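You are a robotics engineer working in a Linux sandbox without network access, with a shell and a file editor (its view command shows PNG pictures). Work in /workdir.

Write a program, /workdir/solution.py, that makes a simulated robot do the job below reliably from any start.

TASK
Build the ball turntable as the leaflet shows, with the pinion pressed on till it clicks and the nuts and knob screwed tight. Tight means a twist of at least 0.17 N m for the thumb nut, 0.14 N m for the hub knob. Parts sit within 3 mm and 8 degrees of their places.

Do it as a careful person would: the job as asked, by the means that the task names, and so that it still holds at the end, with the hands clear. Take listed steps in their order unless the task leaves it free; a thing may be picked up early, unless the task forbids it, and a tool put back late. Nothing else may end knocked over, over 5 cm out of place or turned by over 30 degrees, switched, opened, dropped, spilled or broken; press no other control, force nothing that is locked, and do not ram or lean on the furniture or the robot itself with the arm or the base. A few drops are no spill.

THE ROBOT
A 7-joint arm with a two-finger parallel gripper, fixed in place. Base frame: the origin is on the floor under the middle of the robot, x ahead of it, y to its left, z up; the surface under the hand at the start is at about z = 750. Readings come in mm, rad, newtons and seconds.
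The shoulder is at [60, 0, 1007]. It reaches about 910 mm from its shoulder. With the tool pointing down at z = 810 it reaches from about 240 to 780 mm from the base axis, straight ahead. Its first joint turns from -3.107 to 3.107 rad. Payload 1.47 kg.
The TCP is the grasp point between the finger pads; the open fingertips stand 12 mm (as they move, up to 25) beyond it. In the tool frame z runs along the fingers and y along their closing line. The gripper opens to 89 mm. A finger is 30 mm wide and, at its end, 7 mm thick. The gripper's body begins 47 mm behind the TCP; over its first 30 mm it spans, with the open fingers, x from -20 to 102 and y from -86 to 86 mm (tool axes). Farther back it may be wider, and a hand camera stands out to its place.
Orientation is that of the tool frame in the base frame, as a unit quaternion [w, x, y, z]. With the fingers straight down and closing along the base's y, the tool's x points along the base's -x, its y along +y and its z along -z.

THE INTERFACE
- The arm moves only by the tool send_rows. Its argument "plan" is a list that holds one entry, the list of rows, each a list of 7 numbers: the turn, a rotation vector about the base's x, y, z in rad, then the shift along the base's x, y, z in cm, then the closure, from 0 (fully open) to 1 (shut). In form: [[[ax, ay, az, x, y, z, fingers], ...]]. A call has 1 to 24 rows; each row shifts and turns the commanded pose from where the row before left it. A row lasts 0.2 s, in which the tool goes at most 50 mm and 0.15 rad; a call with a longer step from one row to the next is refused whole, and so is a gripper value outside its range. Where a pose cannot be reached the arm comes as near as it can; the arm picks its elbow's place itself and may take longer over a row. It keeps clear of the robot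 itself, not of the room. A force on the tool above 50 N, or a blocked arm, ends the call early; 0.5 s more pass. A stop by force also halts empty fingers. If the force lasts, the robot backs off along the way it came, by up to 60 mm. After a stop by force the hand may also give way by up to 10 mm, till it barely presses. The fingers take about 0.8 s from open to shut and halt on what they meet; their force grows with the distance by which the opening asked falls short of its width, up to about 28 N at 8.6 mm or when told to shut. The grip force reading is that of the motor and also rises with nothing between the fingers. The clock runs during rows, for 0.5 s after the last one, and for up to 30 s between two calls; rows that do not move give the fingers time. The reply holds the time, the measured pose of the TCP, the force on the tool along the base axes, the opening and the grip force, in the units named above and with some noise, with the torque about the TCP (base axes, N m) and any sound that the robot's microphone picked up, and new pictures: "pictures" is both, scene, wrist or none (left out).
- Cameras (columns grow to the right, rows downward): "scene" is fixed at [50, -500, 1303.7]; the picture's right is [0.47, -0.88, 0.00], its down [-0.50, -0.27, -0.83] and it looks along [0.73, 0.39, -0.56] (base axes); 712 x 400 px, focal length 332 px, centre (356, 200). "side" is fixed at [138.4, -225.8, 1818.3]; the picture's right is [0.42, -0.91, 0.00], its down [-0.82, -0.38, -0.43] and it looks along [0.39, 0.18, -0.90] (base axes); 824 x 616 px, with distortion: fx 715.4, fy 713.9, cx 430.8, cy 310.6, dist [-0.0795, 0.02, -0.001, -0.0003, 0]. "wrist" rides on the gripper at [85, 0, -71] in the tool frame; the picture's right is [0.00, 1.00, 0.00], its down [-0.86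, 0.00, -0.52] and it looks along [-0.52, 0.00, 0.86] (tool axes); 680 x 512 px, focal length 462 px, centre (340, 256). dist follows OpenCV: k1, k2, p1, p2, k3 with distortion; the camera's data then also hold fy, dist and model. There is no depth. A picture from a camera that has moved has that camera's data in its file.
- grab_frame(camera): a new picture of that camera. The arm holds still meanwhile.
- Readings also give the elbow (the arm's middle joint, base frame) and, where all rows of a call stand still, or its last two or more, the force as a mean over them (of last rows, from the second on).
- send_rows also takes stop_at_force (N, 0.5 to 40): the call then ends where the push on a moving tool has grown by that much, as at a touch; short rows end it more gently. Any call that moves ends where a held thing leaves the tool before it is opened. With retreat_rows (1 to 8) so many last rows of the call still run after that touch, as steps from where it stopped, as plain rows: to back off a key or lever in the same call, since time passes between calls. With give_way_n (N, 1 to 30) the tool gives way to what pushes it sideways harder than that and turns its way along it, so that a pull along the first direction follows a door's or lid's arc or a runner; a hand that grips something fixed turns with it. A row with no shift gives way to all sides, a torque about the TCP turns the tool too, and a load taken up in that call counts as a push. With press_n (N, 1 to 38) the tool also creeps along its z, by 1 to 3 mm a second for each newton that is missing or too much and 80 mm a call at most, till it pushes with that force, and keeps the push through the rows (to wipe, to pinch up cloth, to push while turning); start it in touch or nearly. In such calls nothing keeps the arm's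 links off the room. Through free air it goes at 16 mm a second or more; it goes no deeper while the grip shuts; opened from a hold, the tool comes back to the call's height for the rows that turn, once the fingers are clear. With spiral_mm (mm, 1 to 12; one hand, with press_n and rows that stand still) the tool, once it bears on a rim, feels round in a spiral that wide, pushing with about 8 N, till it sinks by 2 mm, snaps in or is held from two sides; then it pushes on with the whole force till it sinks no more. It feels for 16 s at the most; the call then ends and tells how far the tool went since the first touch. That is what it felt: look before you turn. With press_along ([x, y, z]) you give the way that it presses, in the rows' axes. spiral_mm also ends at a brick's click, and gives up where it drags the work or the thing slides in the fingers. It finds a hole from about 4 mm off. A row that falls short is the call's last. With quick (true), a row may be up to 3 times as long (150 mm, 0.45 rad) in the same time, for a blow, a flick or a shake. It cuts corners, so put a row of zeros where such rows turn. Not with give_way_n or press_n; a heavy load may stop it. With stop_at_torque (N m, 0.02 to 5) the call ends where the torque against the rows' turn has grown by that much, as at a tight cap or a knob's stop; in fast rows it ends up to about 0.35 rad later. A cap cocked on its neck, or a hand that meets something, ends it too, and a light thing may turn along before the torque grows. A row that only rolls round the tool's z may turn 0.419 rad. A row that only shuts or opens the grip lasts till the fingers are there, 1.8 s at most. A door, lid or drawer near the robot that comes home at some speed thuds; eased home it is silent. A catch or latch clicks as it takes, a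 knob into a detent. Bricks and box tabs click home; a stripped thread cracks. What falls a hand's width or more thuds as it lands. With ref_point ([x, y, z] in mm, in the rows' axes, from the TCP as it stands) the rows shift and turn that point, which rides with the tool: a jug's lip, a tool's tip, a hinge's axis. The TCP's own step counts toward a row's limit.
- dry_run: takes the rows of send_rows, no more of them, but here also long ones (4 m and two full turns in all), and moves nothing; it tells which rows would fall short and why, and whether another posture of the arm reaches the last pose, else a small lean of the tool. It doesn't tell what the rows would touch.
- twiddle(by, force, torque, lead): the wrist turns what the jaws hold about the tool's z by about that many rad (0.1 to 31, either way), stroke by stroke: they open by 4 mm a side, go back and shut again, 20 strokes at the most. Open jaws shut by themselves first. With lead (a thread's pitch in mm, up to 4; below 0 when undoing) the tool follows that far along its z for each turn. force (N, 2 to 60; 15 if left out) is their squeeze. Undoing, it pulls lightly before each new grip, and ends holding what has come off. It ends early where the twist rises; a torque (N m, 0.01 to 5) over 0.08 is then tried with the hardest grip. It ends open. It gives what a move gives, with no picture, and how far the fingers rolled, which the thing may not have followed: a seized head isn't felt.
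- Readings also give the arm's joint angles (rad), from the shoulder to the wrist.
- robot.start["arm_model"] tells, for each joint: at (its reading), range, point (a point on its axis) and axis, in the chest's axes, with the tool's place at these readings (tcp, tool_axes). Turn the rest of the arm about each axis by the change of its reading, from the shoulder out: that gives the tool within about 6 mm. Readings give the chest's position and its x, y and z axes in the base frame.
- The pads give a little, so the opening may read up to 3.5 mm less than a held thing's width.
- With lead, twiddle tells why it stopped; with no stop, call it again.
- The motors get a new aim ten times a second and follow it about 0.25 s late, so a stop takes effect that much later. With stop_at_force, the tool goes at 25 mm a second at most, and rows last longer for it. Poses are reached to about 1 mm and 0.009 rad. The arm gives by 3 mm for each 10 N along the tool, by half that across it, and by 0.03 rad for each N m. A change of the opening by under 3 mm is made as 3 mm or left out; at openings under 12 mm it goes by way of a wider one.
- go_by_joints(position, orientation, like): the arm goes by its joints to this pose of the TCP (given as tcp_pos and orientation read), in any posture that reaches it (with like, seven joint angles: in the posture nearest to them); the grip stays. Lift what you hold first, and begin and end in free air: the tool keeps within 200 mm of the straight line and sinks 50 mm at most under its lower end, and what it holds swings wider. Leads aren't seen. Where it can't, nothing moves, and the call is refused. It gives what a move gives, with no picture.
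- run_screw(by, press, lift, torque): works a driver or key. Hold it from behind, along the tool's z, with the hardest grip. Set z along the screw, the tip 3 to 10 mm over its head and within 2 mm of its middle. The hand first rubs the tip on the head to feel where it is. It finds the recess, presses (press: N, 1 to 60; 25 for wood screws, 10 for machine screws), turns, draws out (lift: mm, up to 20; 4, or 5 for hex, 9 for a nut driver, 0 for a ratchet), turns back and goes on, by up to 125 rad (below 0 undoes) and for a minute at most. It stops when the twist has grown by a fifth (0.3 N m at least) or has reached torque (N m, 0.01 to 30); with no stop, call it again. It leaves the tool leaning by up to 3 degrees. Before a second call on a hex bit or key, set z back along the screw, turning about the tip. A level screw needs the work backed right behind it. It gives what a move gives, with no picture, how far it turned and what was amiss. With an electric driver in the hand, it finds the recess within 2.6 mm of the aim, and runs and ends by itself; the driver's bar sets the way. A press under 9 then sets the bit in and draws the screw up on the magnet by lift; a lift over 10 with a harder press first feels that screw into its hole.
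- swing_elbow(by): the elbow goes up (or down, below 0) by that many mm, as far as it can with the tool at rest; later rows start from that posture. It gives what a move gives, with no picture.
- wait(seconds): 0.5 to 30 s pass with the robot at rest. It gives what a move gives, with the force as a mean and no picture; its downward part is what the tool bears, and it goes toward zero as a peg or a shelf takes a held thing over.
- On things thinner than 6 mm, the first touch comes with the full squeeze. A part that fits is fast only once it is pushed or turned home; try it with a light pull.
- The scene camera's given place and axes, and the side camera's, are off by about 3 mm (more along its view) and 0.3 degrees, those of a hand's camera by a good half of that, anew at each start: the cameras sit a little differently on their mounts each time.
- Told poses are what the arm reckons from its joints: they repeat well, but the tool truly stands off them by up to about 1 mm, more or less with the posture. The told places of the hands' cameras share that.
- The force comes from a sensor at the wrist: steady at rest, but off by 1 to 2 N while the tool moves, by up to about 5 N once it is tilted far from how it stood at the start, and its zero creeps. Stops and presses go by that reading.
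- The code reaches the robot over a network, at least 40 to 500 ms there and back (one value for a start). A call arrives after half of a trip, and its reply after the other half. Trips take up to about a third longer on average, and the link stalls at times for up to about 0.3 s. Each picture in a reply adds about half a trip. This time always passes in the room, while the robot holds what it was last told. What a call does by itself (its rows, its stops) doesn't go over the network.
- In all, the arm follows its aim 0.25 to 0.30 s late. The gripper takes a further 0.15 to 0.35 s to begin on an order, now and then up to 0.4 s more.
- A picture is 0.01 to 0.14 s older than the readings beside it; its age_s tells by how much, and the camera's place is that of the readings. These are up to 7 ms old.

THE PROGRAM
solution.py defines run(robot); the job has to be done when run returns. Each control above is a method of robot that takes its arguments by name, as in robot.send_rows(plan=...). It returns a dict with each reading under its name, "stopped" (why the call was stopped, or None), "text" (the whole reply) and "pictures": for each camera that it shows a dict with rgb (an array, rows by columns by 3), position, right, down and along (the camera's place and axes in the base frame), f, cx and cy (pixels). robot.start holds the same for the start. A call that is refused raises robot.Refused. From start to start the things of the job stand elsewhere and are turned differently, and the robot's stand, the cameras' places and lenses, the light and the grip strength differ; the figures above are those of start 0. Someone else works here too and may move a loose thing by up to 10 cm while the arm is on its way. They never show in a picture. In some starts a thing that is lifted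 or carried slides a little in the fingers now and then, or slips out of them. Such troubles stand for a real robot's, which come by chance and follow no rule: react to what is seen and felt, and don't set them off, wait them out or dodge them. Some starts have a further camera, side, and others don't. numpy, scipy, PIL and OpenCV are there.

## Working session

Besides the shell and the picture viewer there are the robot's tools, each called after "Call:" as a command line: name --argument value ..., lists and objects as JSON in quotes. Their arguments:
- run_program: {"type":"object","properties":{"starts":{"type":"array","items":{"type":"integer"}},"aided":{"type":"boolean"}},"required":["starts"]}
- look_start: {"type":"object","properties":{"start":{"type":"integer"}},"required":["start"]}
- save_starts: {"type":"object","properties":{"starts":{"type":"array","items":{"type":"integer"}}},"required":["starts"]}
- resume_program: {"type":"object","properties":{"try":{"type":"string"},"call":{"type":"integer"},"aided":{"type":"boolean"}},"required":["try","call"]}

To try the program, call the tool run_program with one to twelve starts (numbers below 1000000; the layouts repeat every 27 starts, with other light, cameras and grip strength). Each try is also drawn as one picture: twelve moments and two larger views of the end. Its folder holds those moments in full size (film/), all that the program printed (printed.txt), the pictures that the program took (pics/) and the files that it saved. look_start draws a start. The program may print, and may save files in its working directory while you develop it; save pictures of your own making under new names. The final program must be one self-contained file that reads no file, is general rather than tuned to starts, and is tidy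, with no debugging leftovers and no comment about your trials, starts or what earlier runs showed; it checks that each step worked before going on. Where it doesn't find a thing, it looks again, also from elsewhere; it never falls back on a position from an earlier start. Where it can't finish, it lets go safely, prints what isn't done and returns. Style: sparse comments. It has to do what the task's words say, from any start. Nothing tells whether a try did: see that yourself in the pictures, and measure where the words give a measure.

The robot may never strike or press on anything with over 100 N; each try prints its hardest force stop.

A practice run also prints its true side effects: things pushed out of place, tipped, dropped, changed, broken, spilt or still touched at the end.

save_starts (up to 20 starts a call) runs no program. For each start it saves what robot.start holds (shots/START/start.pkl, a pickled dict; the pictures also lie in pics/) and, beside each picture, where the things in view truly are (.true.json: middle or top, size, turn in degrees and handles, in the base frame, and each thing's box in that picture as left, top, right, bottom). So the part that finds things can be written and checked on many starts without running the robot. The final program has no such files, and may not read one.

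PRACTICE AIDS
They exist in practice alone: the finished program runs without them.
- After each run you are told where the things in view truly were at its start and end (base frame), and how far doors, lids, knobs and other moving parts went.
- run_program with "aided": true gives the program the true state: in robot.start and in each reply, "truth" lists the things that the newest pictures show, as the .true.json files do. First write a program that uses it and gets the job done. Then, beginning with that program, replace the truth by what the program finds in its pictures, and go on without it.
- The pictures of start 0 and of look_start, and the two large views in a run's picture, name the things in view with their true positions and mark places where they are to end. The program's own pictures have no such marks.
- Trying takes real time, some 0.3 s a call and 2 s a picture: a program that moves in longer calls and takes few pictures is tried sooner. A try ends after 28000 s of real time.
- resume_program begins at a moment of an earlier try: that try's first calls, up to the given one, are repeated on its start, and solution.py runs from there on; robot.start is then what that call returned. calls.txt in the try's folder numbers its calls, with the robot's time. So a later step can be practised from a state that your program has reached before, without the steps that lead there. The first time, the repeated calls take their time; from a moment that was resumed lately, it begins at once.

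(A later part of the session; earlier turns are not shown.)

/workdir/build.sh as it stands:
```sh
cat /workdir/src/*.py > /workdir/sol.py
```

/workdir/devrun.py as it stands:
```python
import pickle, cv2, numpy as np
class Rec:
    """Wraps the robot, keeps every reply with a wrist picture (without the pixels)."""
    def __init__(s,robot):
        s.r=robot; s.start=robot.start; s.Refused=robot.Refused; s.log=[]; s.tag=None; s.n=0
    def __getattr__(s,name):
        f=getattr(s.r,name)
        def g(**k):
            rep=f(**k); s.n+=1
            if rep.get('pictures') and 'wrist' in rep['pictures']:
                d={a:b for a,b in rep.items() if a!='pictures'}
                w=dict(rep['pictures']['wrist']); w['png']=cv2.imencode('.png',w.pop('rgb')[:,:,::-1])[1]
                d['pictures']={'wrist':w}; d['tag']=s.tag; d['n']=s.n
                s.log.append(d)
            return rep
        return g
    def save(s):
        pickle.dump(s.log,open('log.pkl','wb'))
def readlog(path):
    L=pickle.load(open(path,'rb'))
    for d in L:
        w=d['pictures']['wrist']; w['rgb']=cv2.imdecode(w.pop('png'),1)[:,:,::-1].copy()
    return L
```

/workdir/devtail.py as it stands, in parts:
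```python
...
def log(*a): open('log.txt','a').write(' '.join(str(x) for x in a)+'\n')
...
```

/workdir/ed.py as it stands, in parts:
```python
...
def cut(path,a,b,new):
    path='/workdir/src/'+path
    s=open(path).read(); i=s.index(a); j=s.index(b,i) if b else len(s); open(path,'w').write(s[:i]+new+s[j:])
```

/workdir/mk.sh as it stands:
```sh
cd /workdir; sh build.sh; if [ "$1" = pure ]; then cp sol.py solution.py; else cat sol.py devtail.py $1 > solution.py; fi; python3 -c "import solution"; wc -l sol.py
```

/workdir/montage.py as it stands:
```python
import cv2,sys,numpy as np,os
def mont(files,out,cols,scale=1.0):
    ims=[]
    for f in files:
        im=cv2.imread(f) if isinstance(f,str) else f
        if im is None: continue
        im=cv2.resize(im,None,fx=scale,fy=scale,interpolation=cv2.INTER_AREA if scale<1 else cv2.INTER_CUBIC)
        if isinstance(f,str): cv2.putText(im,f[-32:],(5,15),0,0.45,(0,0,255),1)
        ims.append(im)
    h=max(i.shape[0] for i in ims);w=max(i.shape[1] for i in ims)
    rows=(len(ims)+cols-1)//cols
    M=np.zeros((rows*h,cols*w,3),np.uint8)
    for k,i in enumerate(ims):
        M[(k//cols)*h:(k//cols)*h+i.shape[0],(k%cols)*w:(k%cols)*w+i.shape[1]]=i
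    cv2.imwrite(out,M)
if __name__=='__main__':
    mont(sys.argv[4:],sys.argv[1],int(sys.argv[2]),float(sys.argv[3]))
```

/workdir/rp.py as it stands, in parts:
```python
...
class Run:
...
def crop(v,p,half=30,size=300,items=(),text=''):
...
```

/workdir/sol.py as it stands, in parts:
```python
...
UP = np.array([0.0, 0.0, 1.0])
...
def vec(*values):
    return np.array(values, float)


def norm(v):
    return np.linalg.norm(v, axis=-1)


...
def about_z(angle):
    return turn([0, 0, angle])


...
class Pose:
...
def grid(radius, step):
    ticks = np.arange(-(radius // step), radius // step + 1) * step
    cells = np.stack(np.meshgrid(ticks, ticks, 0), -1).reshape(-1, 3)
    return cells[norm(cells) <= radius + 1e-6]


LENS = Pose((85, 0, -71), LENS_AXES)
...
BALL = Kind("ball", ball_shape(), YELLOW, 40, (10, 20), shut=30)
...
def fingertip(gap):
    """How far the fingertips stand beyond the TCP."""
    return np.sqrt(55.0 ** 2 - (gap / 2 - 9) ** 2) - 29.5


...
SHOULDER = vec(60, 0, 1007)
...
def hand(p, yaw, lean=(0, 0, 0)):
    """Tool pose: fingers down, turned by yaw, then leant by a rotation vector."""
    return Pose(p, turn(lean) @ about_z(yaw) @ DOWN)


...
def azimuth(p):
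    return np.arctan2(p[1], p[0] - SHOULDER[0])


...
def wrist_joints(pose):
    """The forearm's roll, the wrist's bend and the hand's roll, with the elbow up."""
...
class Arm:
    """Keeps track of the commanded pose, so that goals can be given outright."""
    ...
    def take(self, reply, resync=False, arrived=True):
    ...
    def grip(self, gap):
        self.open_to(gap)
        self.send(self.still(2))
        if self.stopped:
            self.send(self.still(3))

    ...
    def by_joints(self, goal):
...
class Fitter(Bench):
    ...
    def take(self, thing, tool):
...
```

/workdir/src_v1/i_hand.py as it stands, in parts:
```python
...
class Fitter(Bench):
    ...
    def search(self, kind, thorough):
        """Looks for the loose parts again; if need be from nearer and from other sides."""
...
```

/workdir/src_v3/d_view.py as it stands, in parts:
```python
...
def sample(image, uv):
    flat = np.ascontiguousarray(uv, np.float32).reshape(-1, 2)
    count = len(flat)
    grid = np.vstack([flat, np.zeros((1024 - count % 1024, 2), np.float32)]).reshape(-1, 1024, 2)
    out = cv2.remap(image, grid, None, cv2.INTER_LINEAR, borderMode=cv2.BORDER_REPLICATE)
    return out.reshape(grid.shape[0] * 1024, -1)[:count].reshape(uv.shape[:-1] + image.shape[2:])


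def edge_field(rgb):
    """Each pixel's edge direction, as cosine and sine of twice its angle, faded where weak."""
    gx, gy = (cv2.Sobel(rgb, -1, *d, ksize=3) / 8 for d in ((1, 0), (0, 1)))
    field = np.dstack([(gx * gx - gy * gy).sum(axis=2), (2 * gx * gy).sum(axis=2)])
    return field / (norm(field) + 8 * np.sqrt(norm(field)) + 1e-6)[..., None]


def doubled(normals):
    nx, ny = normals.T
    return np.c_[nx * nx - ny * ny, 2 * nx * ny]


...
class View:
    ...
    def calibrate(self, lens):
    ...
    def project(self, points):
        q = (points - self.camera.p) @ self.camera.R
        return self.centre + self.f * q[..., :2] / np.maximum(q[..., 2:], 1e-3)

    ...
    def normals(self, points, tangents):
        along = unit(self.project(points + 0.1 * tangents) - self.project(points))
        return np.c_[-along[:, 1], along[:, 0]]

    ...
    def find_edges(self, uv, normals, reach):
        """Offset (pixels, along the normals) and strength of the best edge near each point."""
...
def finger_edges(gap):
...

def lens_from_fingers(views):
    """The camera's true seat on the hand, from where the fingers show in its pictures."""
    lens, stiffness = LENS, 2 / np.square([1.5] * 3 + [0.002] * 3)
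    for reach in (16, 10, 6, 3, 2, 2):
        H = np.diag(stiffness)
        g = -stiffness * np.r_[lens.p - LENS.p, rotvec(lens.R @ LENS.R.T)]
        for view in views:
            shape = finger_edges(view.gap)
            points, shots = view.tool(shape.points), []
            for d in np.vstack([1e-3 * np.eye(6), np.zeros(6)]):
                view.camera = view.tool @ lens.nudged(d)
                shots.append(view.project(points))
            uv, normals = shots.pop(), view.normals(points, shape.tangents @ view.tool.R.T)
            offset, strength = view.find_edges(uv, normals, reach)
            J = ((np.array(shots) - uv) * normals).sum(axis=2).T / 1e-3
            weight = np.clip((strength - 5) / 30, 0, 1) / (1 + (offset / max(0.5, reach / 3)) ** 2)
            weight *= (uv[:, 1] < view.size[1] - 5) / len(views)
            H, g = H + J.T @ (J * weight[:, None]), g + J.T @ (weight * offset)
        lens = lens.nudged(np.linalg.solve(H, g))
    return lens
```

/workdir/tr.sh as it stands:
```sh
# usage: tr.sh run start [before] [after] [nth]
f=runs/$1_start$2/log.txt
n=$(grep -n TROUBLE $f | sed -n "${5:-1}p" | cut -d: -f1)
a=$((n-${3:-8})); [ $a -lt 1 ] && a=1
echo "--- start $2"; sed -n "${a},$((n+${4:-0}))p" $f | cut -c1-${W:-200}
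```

View /workdir/pics/x.png

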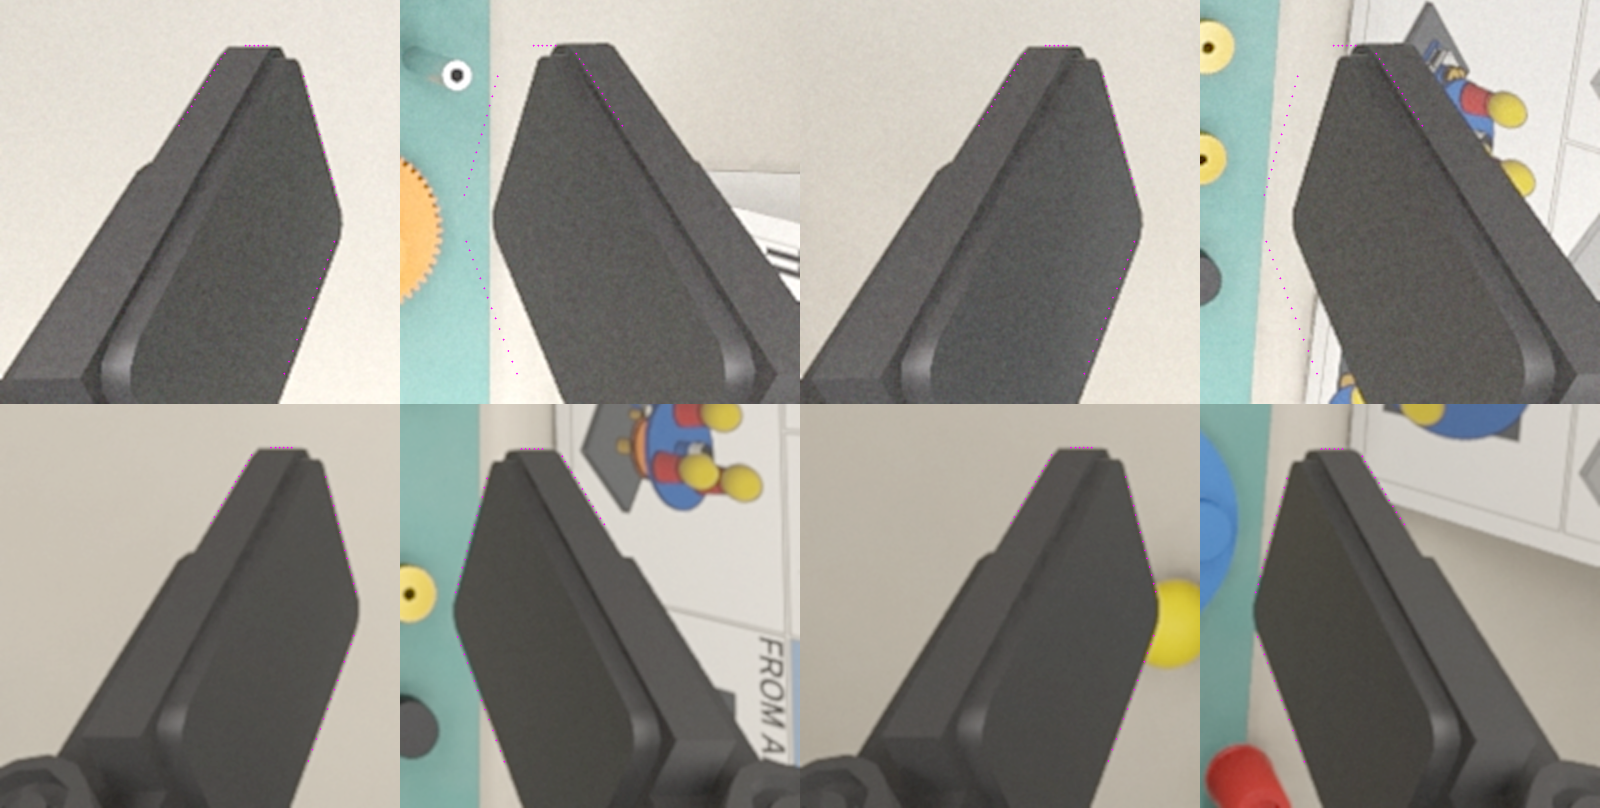

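```bash
cd /workdir && cat > e.py <<'EOF'
from ed import *
cut('d_view.py','def lens_from_fingers','''        H = np.diag(stiffness)
''','''def lens_from_fingers(views):
    """The camera's true seat on the hand, from where the fingers show in its pictures."""
    view, shape = views[0], finger_edges(views[0].gap)
    field = cv2.GaussianBlur(np.mean([edge_field(v.rgb) for v in views], axis=0), (0, 0), 1.5)
    shifts = np.vstack([grid(10, 0.8) + z * UP for z in np.arange(-13, 13, 0.8)])
    expected = doubled(view.normals(view.tool(shape.points), shape.tangents @ view.tool.R.T))
    seen = sample(field, view.project(view.tool(shape.points - shifts[:, None])))
    lens = Pose(LENS.p + shifts[(seen * expected).sum(axis=(1, 2)).argmax()], LENS.R)
    stiffness = 2 / np.square([1.5] * 3 + [0.002] * 3)
    for reach in (6, 4, 3, 2, 2):
''')
EOF
python3 e.py; sh mk.sh; cat > v.py <<'EOF'
from rp import *
import glob,time
for d in sorted(glob.glob('runs/02[04]_*')+glob.glob('runs/01[79]_*')):
    run,s=d[5:8],d.split('start')[1]
    try: r=Run(run,s)
    except Exception as e: continue
    old=r.lens; r.lens=LENS
    vs=[r.view(n) for n in sorted(r.raw)[:5]]; t0=time.time()
    new=lens_from_fingers(vs); dt=time.time()-t0
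    sup=[]
    for v in vs:
        v.calibrate(new); sh=finger_edges(v.gap); pts=v.tool(sh.points); uv=v.project(pts)
        o,st=v.find_edges(uv,v.normals(pts,sh.tangents@v.tool.R.T),2); sup.append(np.mean(((abs(o)<0.9)&(st>4))[uv[:,1]<505]))
    print(run,s,new.p-LENS.p,'diff',f'{norm(new.p-old.p):.2f} sup {np.mean(sup):.2f} {dt:.1f}s')
r=Run('024',107)
for n in sorted(r.raw)[-4:]: print(n,np.array(r.raw[n]['joint angles']),r.raw[n]['elbow'],r.raw[n]['tcp_pos'])
EOF
python3 v.py
```

```text
1640 sol.py
017 29 [ 1.95  0.44 -2.28] diff 0.00 sup 0.99 0.5s
017 30 [-0.43  0.73 -1.38] diff 0.00 sup 0.99 0.3s
017 33 [-1.58  2.21 -1.17] diff 0.00 sup 1.00 0.3s
017 34 [ 1.4  -0.23 -4.9 ] diff 0.00 sup 1.00 0.3s
017 35 [ 0.12  1.64 -0.01] diff 0.00 sup 0.99 0.3s
017 36 [-0.23  0.62 -0.99] diff 0.00 sup 1.00 0.3s
017 37 [-1.04  0.8   0.65] diff 0.00 sup 1.00 0.3s
017 41 [ 0.74  0.41 -2.07] diff 0.00 sup 0.99 0.3s
017 48 [ 0.52 -0.15  0.48] diff 0.00 sup 1.00 0.3s
017 50 [ 0.77 -2.91 -0.09] diff 0.00 sup 1.00 0.3s
017 51 [-0.83 -0.31  0.74] diff 0.00 sup 1.00 0.3s
017 52 [2.65 1.54 0.38] diff 0.00 sup 1.00 0.3s
019 35 [ 0.12  1.63 -0.01] diff 0.00 sup 1.00 0.4s
019 62 [ 0.41 -0.28 -3.96] diff 0.00 sup 1.00 0.4s
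020 56 [-0.59 -0.54 -0.56] diff 0.00 sup 1.00 0.4s
020 57 [ 0.49  0.12 -2.28] diff 0.00 sup 1.00 0.3s
020 60 [1.59 0.19 1.57] diff 0.00 sup 1.00 0.3s
020 61 [-1.04  0.49 -0.4 ] diff 0.01 sup 1.00 0.3s
020 63 [-1.05  0.16 -2.54] diff 0.00 sup 1.00 0.3s
020 64 [ 2.76 -1.92 -1.89] diff 0.00 sup 0.99 0.3s
020 68 [ 3.52  1.16 -6.81] diff 0.00 sup 1.00 0.4s
020 75 [-0.14  0.58  2.58] diff 0.00 sup 1.00 0.3s
020 77 [1.24 1.3  0.09] diff 0.00 sup 1.00 0.4s
020 78 [-0.68  0.54  0.72] diff 0.00 sup 1.00 0.3s
020 79 [-1.04  1.02 -0.7 ] diff 0.00 sup 1.00 0.3s
020 89 [ 0.41 -1.14 -1.62] diff 0.00 sup 0.98 0.4s
024 100 [ 0.44  1.08 -1.  ] diff 0.00 sup 1.00 0.3s
024 101 [-0.36  0.31 -0.89] diff 0.00 sup 1.00 0.5s
024 102 [ 1.95 -0.3  -0.79] diff 0.00 sup 1.00 0.3s
024 103 [-1.18 -0.69  2.88] diff 0.00 sup 1.00 0.3s
024 104 [ 3.36 -0.79 -4.32] diff 0.00 sup 1.00 0.3s
024 105 [-3.14 -2.06  3.12] diff 5.40 sup 1.00 0.3s
024 106 [0.48 1.58 1.02] diff 0.01 sup 1.00 0.3s
024 107 [ 1.09 -0.14  1.34] diff 0.00 sup 1.00 0.3s
024 108 [-0.64 -0.21  2.58] diff 0.00 sup 1.00 0.3s
024 109 [-1.31  0.75  0.82] diff 0.00 sup 1.00 0.3s
024 110 [-3.28  0.68  3.65] diff 0.00 sup 1.00 0.3s
024 111 [ 0.51 -1.36  1.29] diff 0.00 sup 1.00 0.3s
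109 [ 1.39  0.36 -1.29  2.12  0.43  0.97 -0.13] [130.0, 104.9, 1276.0] [527.0, 85.7, 891.6]
115 [ 1.22  0.48 -1.09  2.16  0.59  0.84 -0.24] [157.9, 131.8, 1256.0] [528.5, 85.8, 826.3]
118 [ 1.3   0.4  -1.19  2.14  0.48  0.91 -0.17] [141.9, 114.0, 1269.0] [528.3, 86.4, 864.4]
119 [ 1.84  0.95 -1.46  2.25  0.63  0.81  1.06] [47.0, 246.1, 1173.0] [511.6, 130.0, 857.9]
```

```bash
cd /workdir && cat > x_t.py <<'EOF'
def _run(robot):
    arm=Arm(robot); J=lambda s:print(s,np.array(arm.reply['joint angles']).round(2).tolist(),arm.reply['elbow'],arm.pose.p,arm.reply['time'])
    J('start'); print(wrist_joints(arm.pose))
    around=azimuth(arm.aim.p)
    try: arm.by_joints(hand(SHOULDER + about_z(around) @ (450, 0, 50), around - 2)); J('joints')
    except robot.Refused as e: print('refused',e)
    for k in range(2):
        try:
            arm.take(robot.swing_elbow(by=300),True); J('swing'); print(arm.reply['text'][:200])
        except robot.Refused as e: print('refused',e)
    try: arm.by_joints(hand(SHOULDER + about_z(around) @ (450, 0, 50), around - 2)); J('joints')
    except robot.Refused as e: print('refused',e)
EOF
sh mk.sh x_t.py; tail -3 runs/024_start107/calls.txt
```

```text
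1640 sol.py
119 268.6 s send_rows
120 271.0 s send_rows
121 271.9 s send_rows
```

Call:
resume_program --try "024_start107" --call 120

```text
start 107: the program ran to its end; ended at 278 s after 4 calls; force stops 0; side effects: none; picture: runs/025_start107/film.png
truly, at the start (base frame, mm): pancake stepper middle [471.0, 407.0, 774.0], turned -116.0 degrees; double gear middle [566.0, 414.0, 765.0], turned 165.0 degrees; ball bearing middle [568.0, 315.0, 767.0], turned -90.0 degrees; big gear middle [658.0, 258.0, 774.0], turned -90.0 degrees; spacer tube middle [685.0, 380.0, 779.0], turned -90.0 degrees; spacer tube middle [685.0, 334.0, 779.0], turned -90.0 degrees; bridge plate middle [538.0, 255.0, 767.0], turned 0.0 degrees; round platter middle [640.0, -112.0, 766.0], turned -90.0 degrees; ball stand middle [708.0, -275.0, 769.0], turned -133.0 degrees; practice ball middle [480.0, 28.0, 776.0], turned -43.0 degrees; ball stand middle [620.0, -253.0, 771.0], turned 117.0 degrees; practice ball middle [325.0, -122.0, 770.0], turned 9.0 degrees; ball stand middle [528.0, -187.0, 771.0], turned -170.0 degrees; practice ball middle [465.0, -248.0, 776.0], turned -37.0 degrees; thumb nut middle [684.0, 187.0, 762.0], turned 69.0 degrees; thumb nut middle [682.0, 75.0, 762.0], turned -90.0 degrees
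truly, at the end (base frame, mm): pancake stepper middle [581.0, 125.0, 786.0], turned -90.0 degrees; double gear middle [580.0, 86.0, 804.0], turned 157.0 degrees; ball bearing middle [580.0, 40.0, 799.0], turned -120.0 degrees; big gear middle [580.0, 40.0, 821.0], turned -120.0 degrees; spacer tube middle [685.0, 380.0, 779.0], turned -90.0 degrees; spacer tube middle [538.0, 86.0, 791.0], turned -157.0 degrees; bridge plate middle [538.0, 255.0, 767.0], turned 0.0 degrees; round platter middle [640.0, -112.0, 766.0], turned -90.0 degrees; ball stand middle [708.0, -275.0, 769.0], turned -133.0 degrees; practice ball middle [480.0, 28.0, 776.0], turned -43.0 degrees; ball stand middle [620.0, -253.0, 771.0], turned 117.0 degrees; practice ball middle [325.0, -122.0, 770.0], turned 9.0 degrees; ball stand middle [528.0, -187.0, 771.0], turned -170.0 degrees; practice ball middle [465.0, -248.0, 776.0], turned -37.0 degrees; thumb nut middle [684.0, 187.0, 762.0], turned 69.0 degrees; thumb nut middle [682.0, 75.0, 762.0], turned -90.0 degrees
start [1.95, 0.86, -1.87, 1.97, 0.39, 1.23, 1.01] [28.2, 215.1, 1210.2] [ 511.4  129.9 1049.8] 271.0
(np.float64(-0.5237758080926725), np.float64(1.2888889606908274), np.float64(1.7203859084435797))
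refused it found no way there; nothing moved
swing [2.34, 0.25, -1.94, 1.98, -0.28, 1.2, 1.54] [57.0, 73.0, 1295.9] [ 512.   130.3 1049.3] 272.5
time: 272.5
tcp_pos: [512.0, 130.3, 1049.3]
orientation: [0.122, 0.839, -0.484, 0.217]
ft_force: [-0.3, 1.0, -1.3]
moment: [-0.22, -0.1, -0.04]
finger_gap: 88.3
grasp_force: 0.1
joint angles: [2.339, 
swing [2.56, 0.16, -2.11, 1.97, -0.39, 1.23, 1.61] [69.1, 48.1, 1301.0] [ 511.8  130.2 1050. ] 273.6
time: 273.6
tcp_pos: [511.8, 130.2, 1050.0]
orientation: [0.123, 0.839, -0.484, 0.216]
ft_force: [0.0, 1.0, -1.1]
moment: [-0.2, -0.05, -0.06]
finger_gap: 88.3
grasp_force: 0.1
joint angles: [2.557, 0
joints [0.36, -0.1, -0.07, 1.9, -0.01, 1.34, -1.14] [82.0, 3.8, 1304.1] [ 492.7  124.3 1056.6] 277.5
```

```bash
cd /workdir && W=150 sh tr.sh 024 101 8 22 2; grep -v "^  #" runs/024_start111/log.txt | awk '/== thumb nut/{c++} c>=1' | awk '/== platter/{exit}1' | grep -v "LIST\|plan " | cut -c1-135
```

```text
--- start 101
  #218  3  pic t=722 [732.7 -73.4 814.9] F [-0.1 -0.4 -0.4] gap 24.9  
    hold [-0.1 -0.1 33.4] sup 0.80 n 103 world [732.7 -73.4 781.5] t[0. 0.] y0.0
  #219  18  pic t=727 [671.6 -62.7 868. ] F [-0.1 -0.1 -0.3] gap 24.9  
    hold [ 0.5 -0.  33.9] sup 0.87 n 105 world [672.  -62.3 834.1] t[ 0.3 -0.3] y-89.9
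    follow base [629.9 -63.6 768.1] t[-0.1  0.1] y-0.0 sup 0.76 n 174
  #220  1   t=728 [671.2 -63.2 861.5] F [ 0.9 -0.4 -0.4] gap 24.4  
  #221  2   t=729 [672.3 -63.1 863.4] F [ 0.6 -0.8  2.2] gap 0.0 STOP row 1: the held thing left the tool 
  #222  4   t=731 [672.3 -63.1 863.4] F [ 0.1 -0.3  0.4] gap 0.0  
TROUBLE in check_grip it slipped out of the fingers
  #223  8  pic t=733 [ 647.1 -107.3  892.7] F [-0.9 -0.1 -1.7] gap 88.7  
  #224  19  pic t=738 [680.9 -69.6 908.8] F [ 0.1 -0.1 -0.1] gap 88.7  
    at_seat thumb nut [-0.6 -0.1 -1.7] [671.3 -63.7 817.4] t[-0.  0.] y-0.1 m 0.02
  #225  16  pic t=743 [ 557.1 -318.9 1092.3] F [-0.2 -0.3 -0.6] gap 88.7  
  #226  7  pic t=745 [ 556.9 -181.5 1083.9] F [-0.7 -0.2 -0.9] gap 88.7  
  #227  8  pic t=748 [ 556.5  -29.  1075.9] F [-0.8 -0.2 -1.4] gap 88.7  
  #228  8  pic t=751 [ 556.5  126.1 1070.8] F [-0.8 -0.5 -1.9] gap 88.7  
  #229  8  pic t=753 [ 556.9  280.5 1069.1] F [-1.2 -0.8 -2.6] gap 88.7  
LIST ball [ 538 -327  776] t0 m0.81; ball [ 518 -198  776] t0 m0.78; ball [ 408 -327  768] t0 m0.72;  stand [ 677 -383  770] t0 m0.67; knob [ 732 -135
  #230  15  pic t=779 [625.  510.1 828.7] F [-1.1 -0.1 -1.8] gap 88.7  
    meas thumb nut [659.3 553.5 764. ] t[ 2.5 83.1] y178.2 INV tilt 1.69 m 0.26 0.04 0.18 0.06
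    plan [629.7 554.4 775.9] t[ -1.8 -59.6] y178.3 INV 42.5 spare [455.2 306.6 750. ] 0.00
  #231  18  pic t=784 [609.8 554.7 787. ] F [-1.7 -0.3 -2.1] gap 42.3  
    MISS thumb nut [659.3 554.1 762.7] t[ 0.2 82.6] y179.6 INV tilt 1.69 m 0.22 0.03 0.16 0.06
TROUBLE in approach it isn't where it was seen
  #232  11   t=788 [ 609.9  554.9 1048.9] F [-1.8 -0.4 -2.5] gap 42.3  
  #233 go_by_joints    t=792 [ 376.7  319.6 1056.6] F [ 0.1 -0.4 -0.1] gap 42.3  
  #234  21  pic t=797 [629.  -89.3 893. ] F [-1.1 -0.3 -1.4] gap 88.7  
  #235  19  pic t=802 [678.6 -74.6 908.9] F [-0.4 -0.3  0.2] gap 88.7  
    at_seat thumb nut [-1.6  0.2 -1.8] [670.4 -63.4 817.3] t[ 0. -0.] y-0.0 m 0.02
  #236  14  pic t=806 [ 526.5 -277.4 1100.2] F [-0.4 -0.1 -0.2] gap 88.7  
  #237  7  pic t=808 [ 527.3 -142.  1090.6] F [-0.6 -0.2 -0.7] gap 88.7  
== thumb nut
    meas thumb nut [682.3 175.6 757.9] t[0. 0.] y-0.0 tilt 0.00 m 0.79 0.79 0.24 0.00
    meas thumb nut [682.1 175.4 757. ] t[-0.  0.] y-0.0 tilt 0.00 m 0.69 0.69 0.16 0.21
    hold [-1.6  0.  32.8] sup 0.95 n 91 world [681.8 174.9 781.4] t[-0.  -0.4] y-0.1
    hold [-1.5  0.1 32.8] sup 0.91 n 90 world [537.5 187.2 834.5] t[-0.2  0. ] y-75.0
    follow base [580.2 186.8 768.5] t[ 0. -0.] y-0.1 sup 0.80 n 146
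TROUBLE in check_grip it slipped out of the fingers
    at_seat thumb nut [-0.1 -0.   0.5] [538.2 186.9 820. ] t[-0.  0.] y-0.1 m 0.02
    meas thumb nut [689.3 252.1 757.5] t[-0.  0.] y-0.0 tilt 0.00 m 0.75 0.75 0.19 0.00
    meas thumb nut [689.2 251.9 756.6] t[-1.1  0.1] y-0.2 tilt 0.02 m 0.69 0.69 0.16 0.13
    hold [ 1.1  0.  30.4] sup 0.89 n 90 world [688.4 252.1 781.3] t[-0.6  0.1] y-0.2
    hold [ 1.3  0.  30.1] sup 0.87 n 90 world [538.2 185.7 835.4] t[-0.4  0.6] y-30.0
    follow base [580.6 186.7 768.3] t[ 0. -0.] y-0.1 sup 0.76 n 130
    lined up, height 9.9 drop 0 tool [537.5 182.5 859.3] t[-0.2  0.1] y-120.3 INV
    hold [ 1.   0.1 24.3] sup 0.53 n 80 world [538.5 183.9 834.1] t[ 1.5 -0.8] y-30.2
    height 14.8
TROUBLE in start_thread it doesn't meet its thread
    hold [ 1.1  0.2 24.7] sup 0.75 n 80 world [405.9 318.1 766.8] t[1.9 1.9] y45.3
    lined up, height 9.4 drop 4 tool [405.5 318.  784.2] t[-2.6 -3.4] y-44.8 INV
    at_seat thumb nut [-1.7  0.1 -0.4] [536.9 186.8 819. ] t[0. 0.] y-0.1 m 0.01
    meas thumb nut [405.6 318.5 751.5] t[-0. -0.] y45.2 tilt 0.00 m 0.73 0.73 0.22 0.03
    meas thumb nut [405.5 318.5 750.6] t[-0.1 -0. ] y45.2 tilt 0.00 m 0.70 0.70 0.27 0.39
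    hold [-0.3 -0.  30. ] sup 0.96 n 92 world [404.9 318.3 775.5] t[-0.  -0.1] y45.1
    hold [-0.1 -0.  29.8] sup 0.86 n 92 world [538.  186.4 834.5] t[-0.1  0.1] y-15.0
    follow base [580.4 186.5 768.1] t[ 0. -0.] y-0.2 sup 0.77 n 132
    lined up, height 7.5 drop 0 tool [538.4 186.7 856.5] t[0.1 0.1] y-119.9 INV
    hold [ 0.2  0.  29.9] sup 0.97 n 93 world [538.4 186.9 825. ] t[0.1 0. ] y-14.9
    height 5.9
    at_seat thumb nut [-0.1  0.3  4.3] [538.3 186.9 823.5] t[0. 0.] y-0.3 m 0.72
    at_seat thumb nut [-0.5 -0.3  2.3] [537.9 186.3 821.4] t[-0.  0.] y-0.2 m 0.65
    at_seat thumb nut [-0.2  0.3  0.1] [538.2 186.9 819.3] t[0. 0.] y-0.2 m 0.73
DONE thumb nut t=817 cpu=164
== thumb nut
    MISS thumb nut [533.6 198.  763.4] t[ 0. -0.] y-0.0 tilt 0.00 m 0.00 0.00 0.00 0.00
    MISS thumb nut [521.6 186.7 763.6] t[-0. -0.] y-0.0 tilt 0.00 m -0.00 0.00 0.00 0.00
TROUBLE in approach it isn't where it was seen
    meas thumb nut [494.  197.1 771. ] t[-0. -0.] y-0.0 INV tilt 3.14 m 0.77 0.77 0.19 1.31
    meas thumb nut [494.  197.2 769.7] t[-0.  -0.1] y-0.1 INV tilt 3.14 m 1.25 0.62 0.16 1.25
    hold [ 3.3  0.  17.7] sup 0.88 n 121 world [494.  196.8 794.8] t[-0.3  0. ] y0.3 INV
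    hold [ 3.1  0.1 17.8] sup 0.94 n 122 world [402.9 322.1 780.6] t[63.2 63.5] y105.4
    lined up, height 11.2 drop 8 tool [390.3 333.6 779.3] t[-43.1 -43.3] y134.9 INV
    MISS thumb nut [401.2 320.7 770.1] t[65.  62.3] y103.8 tilt 1.57 m 0.00 0.06 0.03 0.18
    MISS thumb nut [399.6 332.7 769.9] t[-63.7 -63.6] y165.0 tilt 1.57 m 0.00 0.00 0.02 0.00
TROUBLE in approach it isn't where it was seen
    meas thumb nut [394.2 330.  750.6] t[0. 0.] y0.0 tilt 0.00 m 0.72 0.72 0.18 0.04
    meas thumb nut [394.1 330.  750.4] t[-0.  0.] y-0.0 tilt 0.00 m 0.68 0.68 0.20 0.33
    hold [ 0.3 -0.1 33.5] sup 0.87 n 104 world [395.9 331.7 775.9] t[-0.3 -0.2] y-0.1
TROUBLE in check_grip it slipped out of the fingers
    at_seat thumb nut [ 0.2 -0.6  1.6] [622.6 185.8 820.8] t[-0.  0.] y-0.2 m 0.00
    meas thumb nut [440.5 366.6 764.2] t[-0. -0.] y-0.0 INV tilt 3.14 m 0.71 0.71 0.19 1.33
    meas thumb nut [440.5 366.7 763.5] t[-0. -0.] y-0.0 INV tilt 3.14 m 1.28 0.61 0.18 1.28
    hold [ 2.7  0.  18.4] sup 0.91 n 128 world [440.9 368.5 788.2] t[ 0.4 -0.2] y-1.2 INV
    hold [ 2.7  0.  18.3] sup 0.92 n 128 world [402.4 380.6 780.8] t[44.5 77.6] y134.7
    lined up, height 10.9 drop 8 tool [386.2 388.9 779.6] t[-30.5 -53.4] y151.2 INV
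    MISS thumb nut [411.8 380.3 769.5] t[-41.3 -80. ] y167.7 tilt 1.56 m 0.02 0.05 0.06 0.03
    MISS thumb nut [411.  384.4 769.8] t[41.7 79.7] y137.3 tilt 1.56 m 0.03 0.04 0.06 0.00
TROUBLE in approach it isn't where it was seen
    at_seat thumb nut [ 0.2 -0.7 -3.1] [622.6 185.6 816.1] t[0. 0.] y-0.2 m 0.00
    meas thumb nut [428.2 369.9 764. ] t[-0. -0.] y-0.0 INV tilt 3.14 m 0.71 0.71 0.22 1.31
    meas thumb nut [428.3 370.1 763.7] t[-0. -0.] y-0.0 INV tilt 3.14 m 1.27 0.62 0.18 1.27
    hold [ 1.7 -0.  19. ] sup 0.95 n 129 world [428.8 370.2 788.3] t[-0.2  0.1] y-0.4 INV
    hold [ 1.7 -0.  19.1] sup 0.97 n 129 world [400.7 379.9 780.3] t[44.7 77.8] y-60.1
    lined up, height 10.5 drop 6 tool [385.2 388.3 780.5] t[-30.8 -53.2] y150.3 INV
    meas thumb nut [396.6 378.4 763.7] t[53.5 71.2] y-67.1 tilt 1.55 m 0.41 0.16 0.46 0.16
    meas thumb nut [396.7 378.4 761.6] t[53.8 72.1] y-66.9 tilt 1.57 m 0.55 0.29 0.43 0.43
    hold [-3.8 -0.  29.2] sup 0.95 n 105 world [395.7 377.6 786.3] t[53.6 72.1] y-66.5
    hold [-3.9 -0.  29.2] sup 0.95 n 105 world [404.8 376.2 768. ] t[-0.3 -0.3] y-60.0
    lined up, height 10.9 drop 6 tool [391.2 385.3 784.8] t[-14.2 -24.6] y-30.4 INV
    meas thumb nut [404.5 376.4 752.2] t[-0. -0.] y-60.0 tilt 0.00 m 0.72 0.72 0.19 0.06
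    meas thumb nut [404.4 376.5 750.6] t[ 0. -0.] y-60.0 tilt 0.00 m 0.64 0.64 0.14 0.27
    hold [-1.1  0.  32.8] sup 0.90 n 91 world [404.7 376.1 775.3] t[-0.  -0.1] y-59.9
    hold [-0.9 -0.  32.6] sup 0.87 n 91 world [623.2 187.5 835.6] t[-0.2 -0.1] y-59.9
    follow base [580.6 186.9 768.5] t[0.1 0. ] y-0.1 sup 0.85 n 165
    lined up, height 8.8 drop 0 tool [623.1 187.5 860.9] t[ 0.1 -0.2] y-119.9 INV
    hold [-0.6  0.  32.5] sup 0.96 n 90 world [622.6 187.1 825.1] t[-0.1 -0. ] y-59.9
    height 5.6
    at_seat thumb nut [0.2 0.1 4.1] [622.8 186.9 823.6] t[ 0.5 -1.9] y-0.2 m 0.72
    at_seat thumb nut [-0.4 -0.3  1.7] [622.2 186.5 821.2] t[-0.  0.] y-0.1 m 0.62
    at_seat thumb nut [-0.2 -0.  -0.1] [622.4 186.8 819.4] t[0.1 0. ] y-0.2 m 0.75
DONE thumb nut t=1468 cpu=335
```

```bash
cd /workdir && grep -n -B5 -A4 "TROUBLE in check_grip" runs/024_start111/log.txt | sed -n 12,22p | cut -c1-150; cat > v.py <<'EOF'
from rp import *
ims=[]
for s,p in ((101,(665,-60,825)),(111,(535,190,825))):
    r=Run('024',s); n0=[x['n'] for x in r.states if x['what']=='trouble check_grip'][1]
    ns=[n for n in sorted(r.raw) if n>n0][:2]; print(ns)
    ims+=[crop(r.view(n),vec(*p),60,400) for n in ns]
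mont(ims,'pics/x.png',4)
EOF
python3 v.py
```

```text
310-  #185  2   t=523 [538.3 188.6 860. ] F [ 1.4 -0.3  0. ] gap 23.9  
311-  #186  2   t=524 [538.1 188.6 860.5] F [1.5 0.5 0.5] gap 23.9  
312-  #187  2   t=526 [539.7 189.  864.8] F [0.1 0.  7.2] gap 0.0  
313-  #188  2   t=527 [539.3 189.3 865.2] F [-0.2  0.1  1.7] gap 0.0 STOP row 1: the held thing left the tool 
314-  #189  4   t=528 [539.3 189.3 865.2] F [0.  0.2 1.7] gap 0.0  
315:TROUBLE in check_grip it slipped out of the fingers
316-  #190  8  pic t=531 [513.  143.1 893.1] F [ 0.3 -0.2  0. ] gap 88.9  
317-  #191  19  pic t=536 [547.9 180.7 908.8] F [-0.2  0.3  0.4] gap 88.9  
318-    at_seat thumb nut [-0.1 -0.   0.5] [538.2 186.9 820. ] t[-0.  0.] y-0.1 m 0.02
319-  #192  21  pic t=542 [ 556.4  280.  1069.1] F [ 0.3 -0.8  0.2] gap 88.9  
--
[223, 224]
[190, 191]
```

View /workdir/pics/x.png

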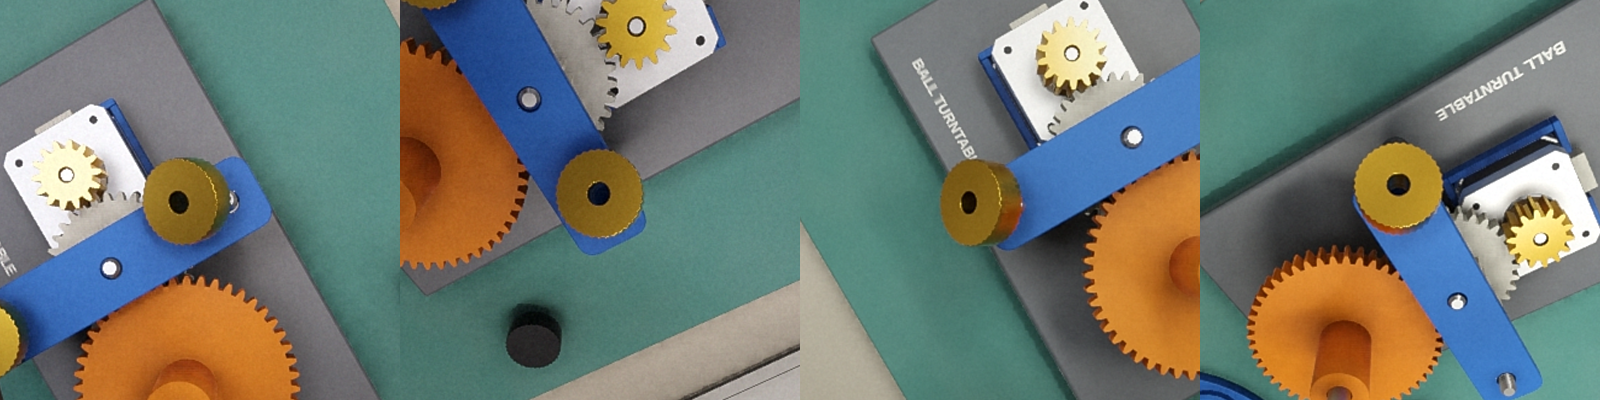

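```bash
cd /workdir && sed -n 303,310p runs/024_start111/log.txt | cut -c1-130; cat > v.py <<'EOF'
import re,glob,collections,numpy as np
from sol import *
K={k.name:k for k in globals().values() if isinstance(k,Kind)}
D=collections.defaultdict(list)
for f in sorted(glob.glob('runs/02[04]_*/log.txt')):
    if '105' in f: continue
    kind=None; prev=None; gap=0; plan=None; touched=False
    for l in open(f):
        if l.startswith('=='): kind=l[3:].strip()
        m=re.search(r'gap ([\d.]+)',l)
        if m: gap=float(m[1])
        if 'stop_at=15' in l: prev=None; touched=False; first=True
        if 'lined up' in l: touched=True
        m=re.match(r'\s+hold \[(.*?)\] sup ([\d.]+)',l)
        if m:
            h=np.array(m[1].split(),float)
            if prev is None: D[kind].append(round(fingertip(gap)-(h[2]-K[kind].grip[1]),1))
            elif not touched and np.linalg.norm(h-prev)>1.2: print(f[5:18],kind,'slide',(h-prev).round(1),'sup',m[2])
            prev=h
        if 'left the tool' in l and kind!='ball': print('   ',f[5:18],kind,'SLIP, depth',None if prev is None else round(fingertip(K[kind].width)-(prev[2]-K[kind].grip[1]),1))
for k,v in D.items(): print(k,np.percentile(v,[5,25,50,75,95]).round(1))
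EOF
python3 v.py
```

```text
  #181  3  pic t=514 [680.5 175.9 814.2] F [-0.1  0.  -0.2] gap 23.9  
    hold [-1.6  0.  32.8] sup 0.95 n 91 world [681.8 174.9 781.4] t[-0.  -0.4] y-0.1
  #182  17  pic t=519 [538.1 188.6 867.3] F [0.  0.1 0. ] gap 23.9  
    hold [-1.5  0.1 32.8] sup 0.91 n 90 world [537.5 187.2 834.5] t[-0.2  0. ] y-75.0
    follow base [580.2 186.8 768.5] t[ 0. -0.] y-0.1 sup 0.80 n 146
  #183  1   t=520 [538.5 188.4 860.6] F [ 2.6 -0.4  0.3] gap 23.9  
  #184  2   t=522 [538.2 188.6 860.1] F [ 2.6 -0.3  0.2] gap 23.9  
  #185  2   t=523 [538.3 188.6 860. ] F [ 1.4 -0.3  0. ] gap 23.9  
020_start56/l big gear slide [0.  0.  4.5] sup 0.95
020_start56/l ball stand slide [0.4 0.1 2.1] sup 0.67
020_start57/l ball stand slide [0.1 0.1 4.1] sup 0.79
    020_start60/l motor SLIP, depth None
020_start60/l platter slide [0.3 0.  2.9] sup 0.45
020_start60/l ball slide [ 0.4 -0.1 -6.3] sup 0.24
020_start60/l ball slide [-0.1  0.   1.4] sup 0.17
020_start61/l ball slide [-0.6 -0.1 -6.8] sup 0.37
020_start63/l ball slide [-0.4  0.1  6.4] sup 0.37
    020_start64/l platter SLIP, depth None
020_start68/l motor slide [-0.2 -0.1  6.3] sup 0.88
020_start68/l ball slide [ 0.3  0.  -6.3] sup 0.26
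    020_start77/l pinion SLIP, depth 10.2
020_start78/l bearing slide [-0.1  0.1  1.9] sup 0.96
020_start78/l bridge slide [0.3 0.1 3.4] sup 0.65
    020_start78/l platter SLIP, depth None
020_start78/l ball slide [ 0.1  0.  -5.8] sup 0.25
020_start89/l motor slide [-0.4 -0.1  2.4] sup 0.85
    020_start89/l ball stand SLIP, depth 15.2
024_start101/ motor slide [0.2 0.  4.2] sup 0.89
    024_start101/ pinion SLIP, depth 9.8
024_start101/ thumb nut slide [0.2 0.1 2.9] sup 0.92
    024_start101/ thumb nut SLIP, depth 4.5
    024_start103/ platter SLIP, depth 9.2
024_start103/ ball slide [ 0.   0.  -4.7] sup 0.13
024_start104/ motor slide [-0.1  0.   2.8] sup 0.81
024_start104/ ball slide [  0.   -0.1 -13.2] sup 0.39
024_start106/ ball slide [ 0.2  0.  -5.6] sup 0.22
024_start108/ ball slide [-0.1  0.1 10.1] sup 0.28
024_start108/ ball slide [ 0.5  0.  11.8] sup 0.21
024_start109/ motor slide [0.1 0.  2.2] sup 0.89
024_start109/ ball slide [0.6 0.  9.4] sup 0.23
    024_start110/ bearing SLIP, depth 3.6
    024_start110/ ball stand SLIP, depth 14.5
024_start110/ ball stand slide [-1.7  0.   3.9] sup 0.57
    024_start111/ double gear SLIP, depth None
024_start111/ bridge slide [-0.1 -0.1  2.8] sup 0.56
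    024_start111/ thumb nut SLIP, depth 5.6
    024_start111/ thumb nut SLIP, depth 4.9
024_start111/ ball slide [-0.4  0.1 11.6] sup 0.23
bearing [3.6 4.  4.2 4.4 6.4]
motor [5.9 7.3 8.1 8.5 9. ]
double gear [ 6.4 10.  10.5 10.8 11.2]
pinion [ 6.2  8.3 10.2 10.7 11.2]
big gear [11.  17.4 17.8 18.3 18.7]
spacer tube [ 8.2 11.2 13.4 13.8 15.6]
bridge [3.3 4.3 5.2 5.3 5.7]
thumb nut [ 4.7  5.   5.6  7.6 15.3]
platter [8.5 9.1 9.3 9.5 9.8]
knob [ 7.2  8.1  9.7  9.9 10.7]
ball stand [14.4 14.8 15.2 15.7 18.1]
ball [ 9.3  9.9 10.2 10.5 11.1]
```

```bash
cd /workdir && head -24 runs/024_start106/log.txt | cut -c1-120; for s in 103 109; do awk '/== platter/,/DONE platter/' runs/024_start$s/log.txt | grep -v "^  #.*[0-9]  $" | grep -v "plan \|LIST\|meas" | cut -c1-170 | head -24; done; cat > v.py <<'EOF'
from rp import *
ims=[]
for s in (104,108,111):
    r=Run('024',s)
    st=[x for x in r.states if x['what']=='measure_hold' and x['held'] is not None and x['things'][x['held']][0]=='ball'][:4]
    for x in st:
        v=r.view(x['n']); h=Pose(*x['hold']); w=v.tool@h
        ims.append(crop(v,v.tool((0,0,15)),40,330,[(BALL.shape,w)],f"{s} {v.gap} {h(BALL.middle).round(1)}"))
mont(ims,'pics/x.png',4)
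EOF
python3 v.py
```

```text
== base
  #1  2   t=1 [ 369.5  296.5 1075.1] F [0.  0.  0.1] gap 88.8  
  #2 go_by_joints    t=3 [ 528.3  318.  1070.3] F [ 0.   0.7 -0.2] gap 88.8  
  #3  3  pic t=4 [ 528.   318.4 1070.5] F [-0.1  0.5 -0.4] gap 88.8  
  #4  6  pic t=6 [ 527.8  163.1 1074.9] F [ 0.   0.3 -0.2] gap 88.8  
  #5  6  pic t=9 [ 527.7    9.3 1081.6] F [-0.2  0.1  0. ] gap 88.8  
  #6  6  pic t=11 [ 527.1 -142.  1090.8] F [ 0.   0.1 -0.1] gap 88.8  
  #7  5  pic t=13 [ 526.5 -277.2 1100.6] F [-0.1  0.2  0. ] gap 88.8  
  #8  10  pic t=20 [574.6 -43.1 918.6] F [-0.2 -0.1  0.1] gap 88.8  
  #9  6  pic t=22 [579.6  25.6 907.5] F [0.  0.  0.1] gap 88.8  
  #10  9  pic t=24 [358.   91.3 918.2] F [ 0.  -0.2  0.1] gap 88.8  
  #11  2   t=26 [358.1  91.3 918.4] F [-0.1 -0.2  0.3] gap 88.8  
  #12 go_by_joints    t=28 [ 483.8  356.4 1075.3] F [-0.5  0.3 -0.1] gap 88.8  
  #13  3  pic t=29 [ 483.7  356.  1075.3] F [-0.4  0.2 -0.2] gap 88.8  
  #14  6  pic t=31 [ 483.   202.  1081.8] F [-0.2  0.  -0.3] gap 88.8  
  #15  6  pic t=33 [ 482.1   49.2 1089.9] F [-0.1  0.2 -0.1] gap 88.8  
  #16  6  pic t=35 [ 479.7 -100.1 1099.8] F [-0.2  0.   0. ] gap 88.8  
  #17  5  pic t=37 [ 478.  -233.  1108.8] F [-0.4 -0.3  0. ] gap 88.8  
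  #18  10  pic t=45 [580.  -42.9 907.6] F [0.1 0.  0.2] gap 88.8  
LIST earing [568 165 767] t0 m0.85; bridge [538 105 766] t0 m0.81; ball [464 -29 776] t0 m0.79; mb nut [682 -20 762] t0 
DONE base t=45 cpu=53
== bearing
  #19  9  pic t=77 [568.2 114.9 834.4] F [ 0.2  0.3 -0.1] gap 88.8  
    meas bearing [567.9 165.3 763. ] t[-0.  0.] y-0.0 tilt 0.00 m 0.81
== platter
    hold [ 0.2 -0.  36.2] sup 0.64 n 358 world [ 640.8 -211.1  780.8] t[0.1 0. ] y120.0
  #228  24  pic t=757 [ 639.9 -210.6  893.5] F [-0.6 -0.2 -0.1] gap 0.0 STOP row 5: the held thing left the tool 
TROUBLE in check_grip it slipped out of the fingers
    at_seat platter [-1.7 -0.1  8.9] [579.  -59.7 849.7] t[-0. -0.] y74.0 m 0.00
    hold [ 0.  -0.  35.9] sup 0.52 n 355 world [ 641.6 -211.1  780.7] t[-0.7  0.3] y9.5
    hold [-0.1  0.  35.9] sup 0.56 n 356 world [582.  -59.9 876.6] t[0.1 0.3] y-0.5
    follow base [580.8 -13.5 768.7] t[-0.6  0.2] y0.0 sup 0.90 n 39
    lined up, height 28.2 drop 0 tool [580.4 -60.3 904.9] t[ 0.5 -0.1] y-119.0 INV
    hold [-0.6 -0.  36.1] sup 0.42 n 352 world [580.4 -60.1 839.9] t[-0.8  1. ] y-0.8
    height -0.9
    at_seat platter [-0.1 -0.7 -1.5] [580.5 -60.3 839.3] t[-0.1 -0. ] y113.3 m 0.50
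    at_seat platter [ 0.1 -0.5 -1.7] [580.7 -60.1 839.1] t[-0. -0.] y112.0 m 0.48
TROUBLE in fit_part it doesn't sit right
    at_seat platter [ 0.3 -0.3 -1.4] [580.9 -59.9 839.4] t[ 0.1 -0.2] y113.6 m 0.50
    hold [-0.6  0.  35.6] sup 0.63 n 341 world [581.9 -60.  864.8] t[-0.1 -0.2] y113.5
    hold [-0.6  0.  35.6] sup 0.64 n 341 world [581.5 -59.  875.9] t[-0.3 -0. ] y119.9
    follow base [580.6 -13.2 768.6] t[-0.6  0.2] y0.0 sup 0.59 n 29
    lined up, height 28.2 drop 0 tool [581.  -59.1 904.5] t[0.3 0.2] y-105.1 INV
  #271  10 stop_at=5  t=882 [582.1 -59.  895.8] F [-1.1 -0.3  0.4] gap 23.2 STOP row 6: force 
    hold [-0.6 -0.  35.5] sup 0.63 n 341 world [581.7 -59.5 860.3] t[-0.   0.2] y120.1
    height 19.5
  #273  6 press_n=8 spiral_=3  t=889 [580.3 -60.5 874.9] F [-0.9 -0.2  0.6] gap 22.4 STOP row 6: it sank and bears again, or is held from two sides the tool went since th
    hold [ 0.  -0.1 35.2] sup 0.42 n 338 world [580.5 -60.3 839.7] t[-0.   0.1] y120.6
== platter
    hold [ 0.1  0.  35.9] sup 0.60 n 343 world [ 640.1 -310.9  780.5] t[-0.2  0.1] y0.3
    hold [-0.  -0.  35.9] sup 0.69 n 341 world [ 581.8 -158.5  875.6] t[-0.1  0. ] y120.0
    follow base [ 580.9 -113.3  767.2] t[-0.2 -0.2] y0.1 sup 0.83 n 58
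    lined up, height 28.5 drop 0 tool [ 581.5 -159.6  903.6] t[-0.2  0.3] y-134.5 INV
  #238  10 stop_at=5  t=787 [ 581.3 -159.4  895. ] F [-1.   0.5 -0.4] gap 22.8 STOP row 6: force 
    hold [-0.4 -0.1 35.9] sup 0.67 n 342 world [ 581.  -159.9  859.5] t[-0.8  1.3] y119.2
    height 20.3
  #240  6 press_n=8 spiral_=3  t=796 [ 580.3 -159.5  874.8] F [-0.1  0.6  1.1] gap 21.9 STOP row 6: it sank and bears again, or is held from two sides the tool went since
    hold [-1.  -0.1 35.6] sup 0.42 n 338 world [ 580.3 -160.   839.2] t[-1.4  0.7] y118.1
    height -0.1
    at_seat platter [-0.7 -0.6 -0.7] [ 580.4 -160.4  838.5] t[-0.2 -0.1] y113.8 m 0.54
    at_seat platter [-0.6 -0.6 -1. ] [ 580.4 -160.4  838.3] t[ 0.1 -0.3] y114.1 m 0.55
TROUBLE in fit_part it doesn't sit right
    at_seat platter [-0.7 -0.5 -0.6] [ 580.3 -160.3  838.6] t[ 0.2 -0.1] y114.6 m 0.55
    hold [ 0.6 -0.1 36.1] sup 0.68 n 341 world [ 580.1 -159.4  864. ] t[-0.1 -0.2] y113.7
    hold [ 0.7 -0.  36.1] sup 0.67 n 341 world [ 580.3 -158.6  874.8] t[ 0.  -0.1] y-119.9
    follow base [ 580.8 -113.3  767.2] t[-0.2 -0.2] y0.1 sup 0.89 n 57
    lined up, height 28.6 drop 0 tool [ 580.8 -160.   903.9] t[-0.6  0.1] y-134.8 INV
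  #263  10 stop_at=5  t=859 [ 580.  -160.2  875.1] F [-0.1  0.3  0.7] gap 23.1 STOP row 10: force 
    hold [ 0.7 -0.1 36. ] sup 0.66 n 340 world [ 580.3 -160.   839.1] t[-0.2  0. ] y-119.6
    height -0.2
    at_seat platter [-0.2 -0.6 -0.7] [ 580.6 -160.4  838.5] t[-0.1 -0.1] y0.6 m 0.52
DONE platter t=867 cpu=110
```

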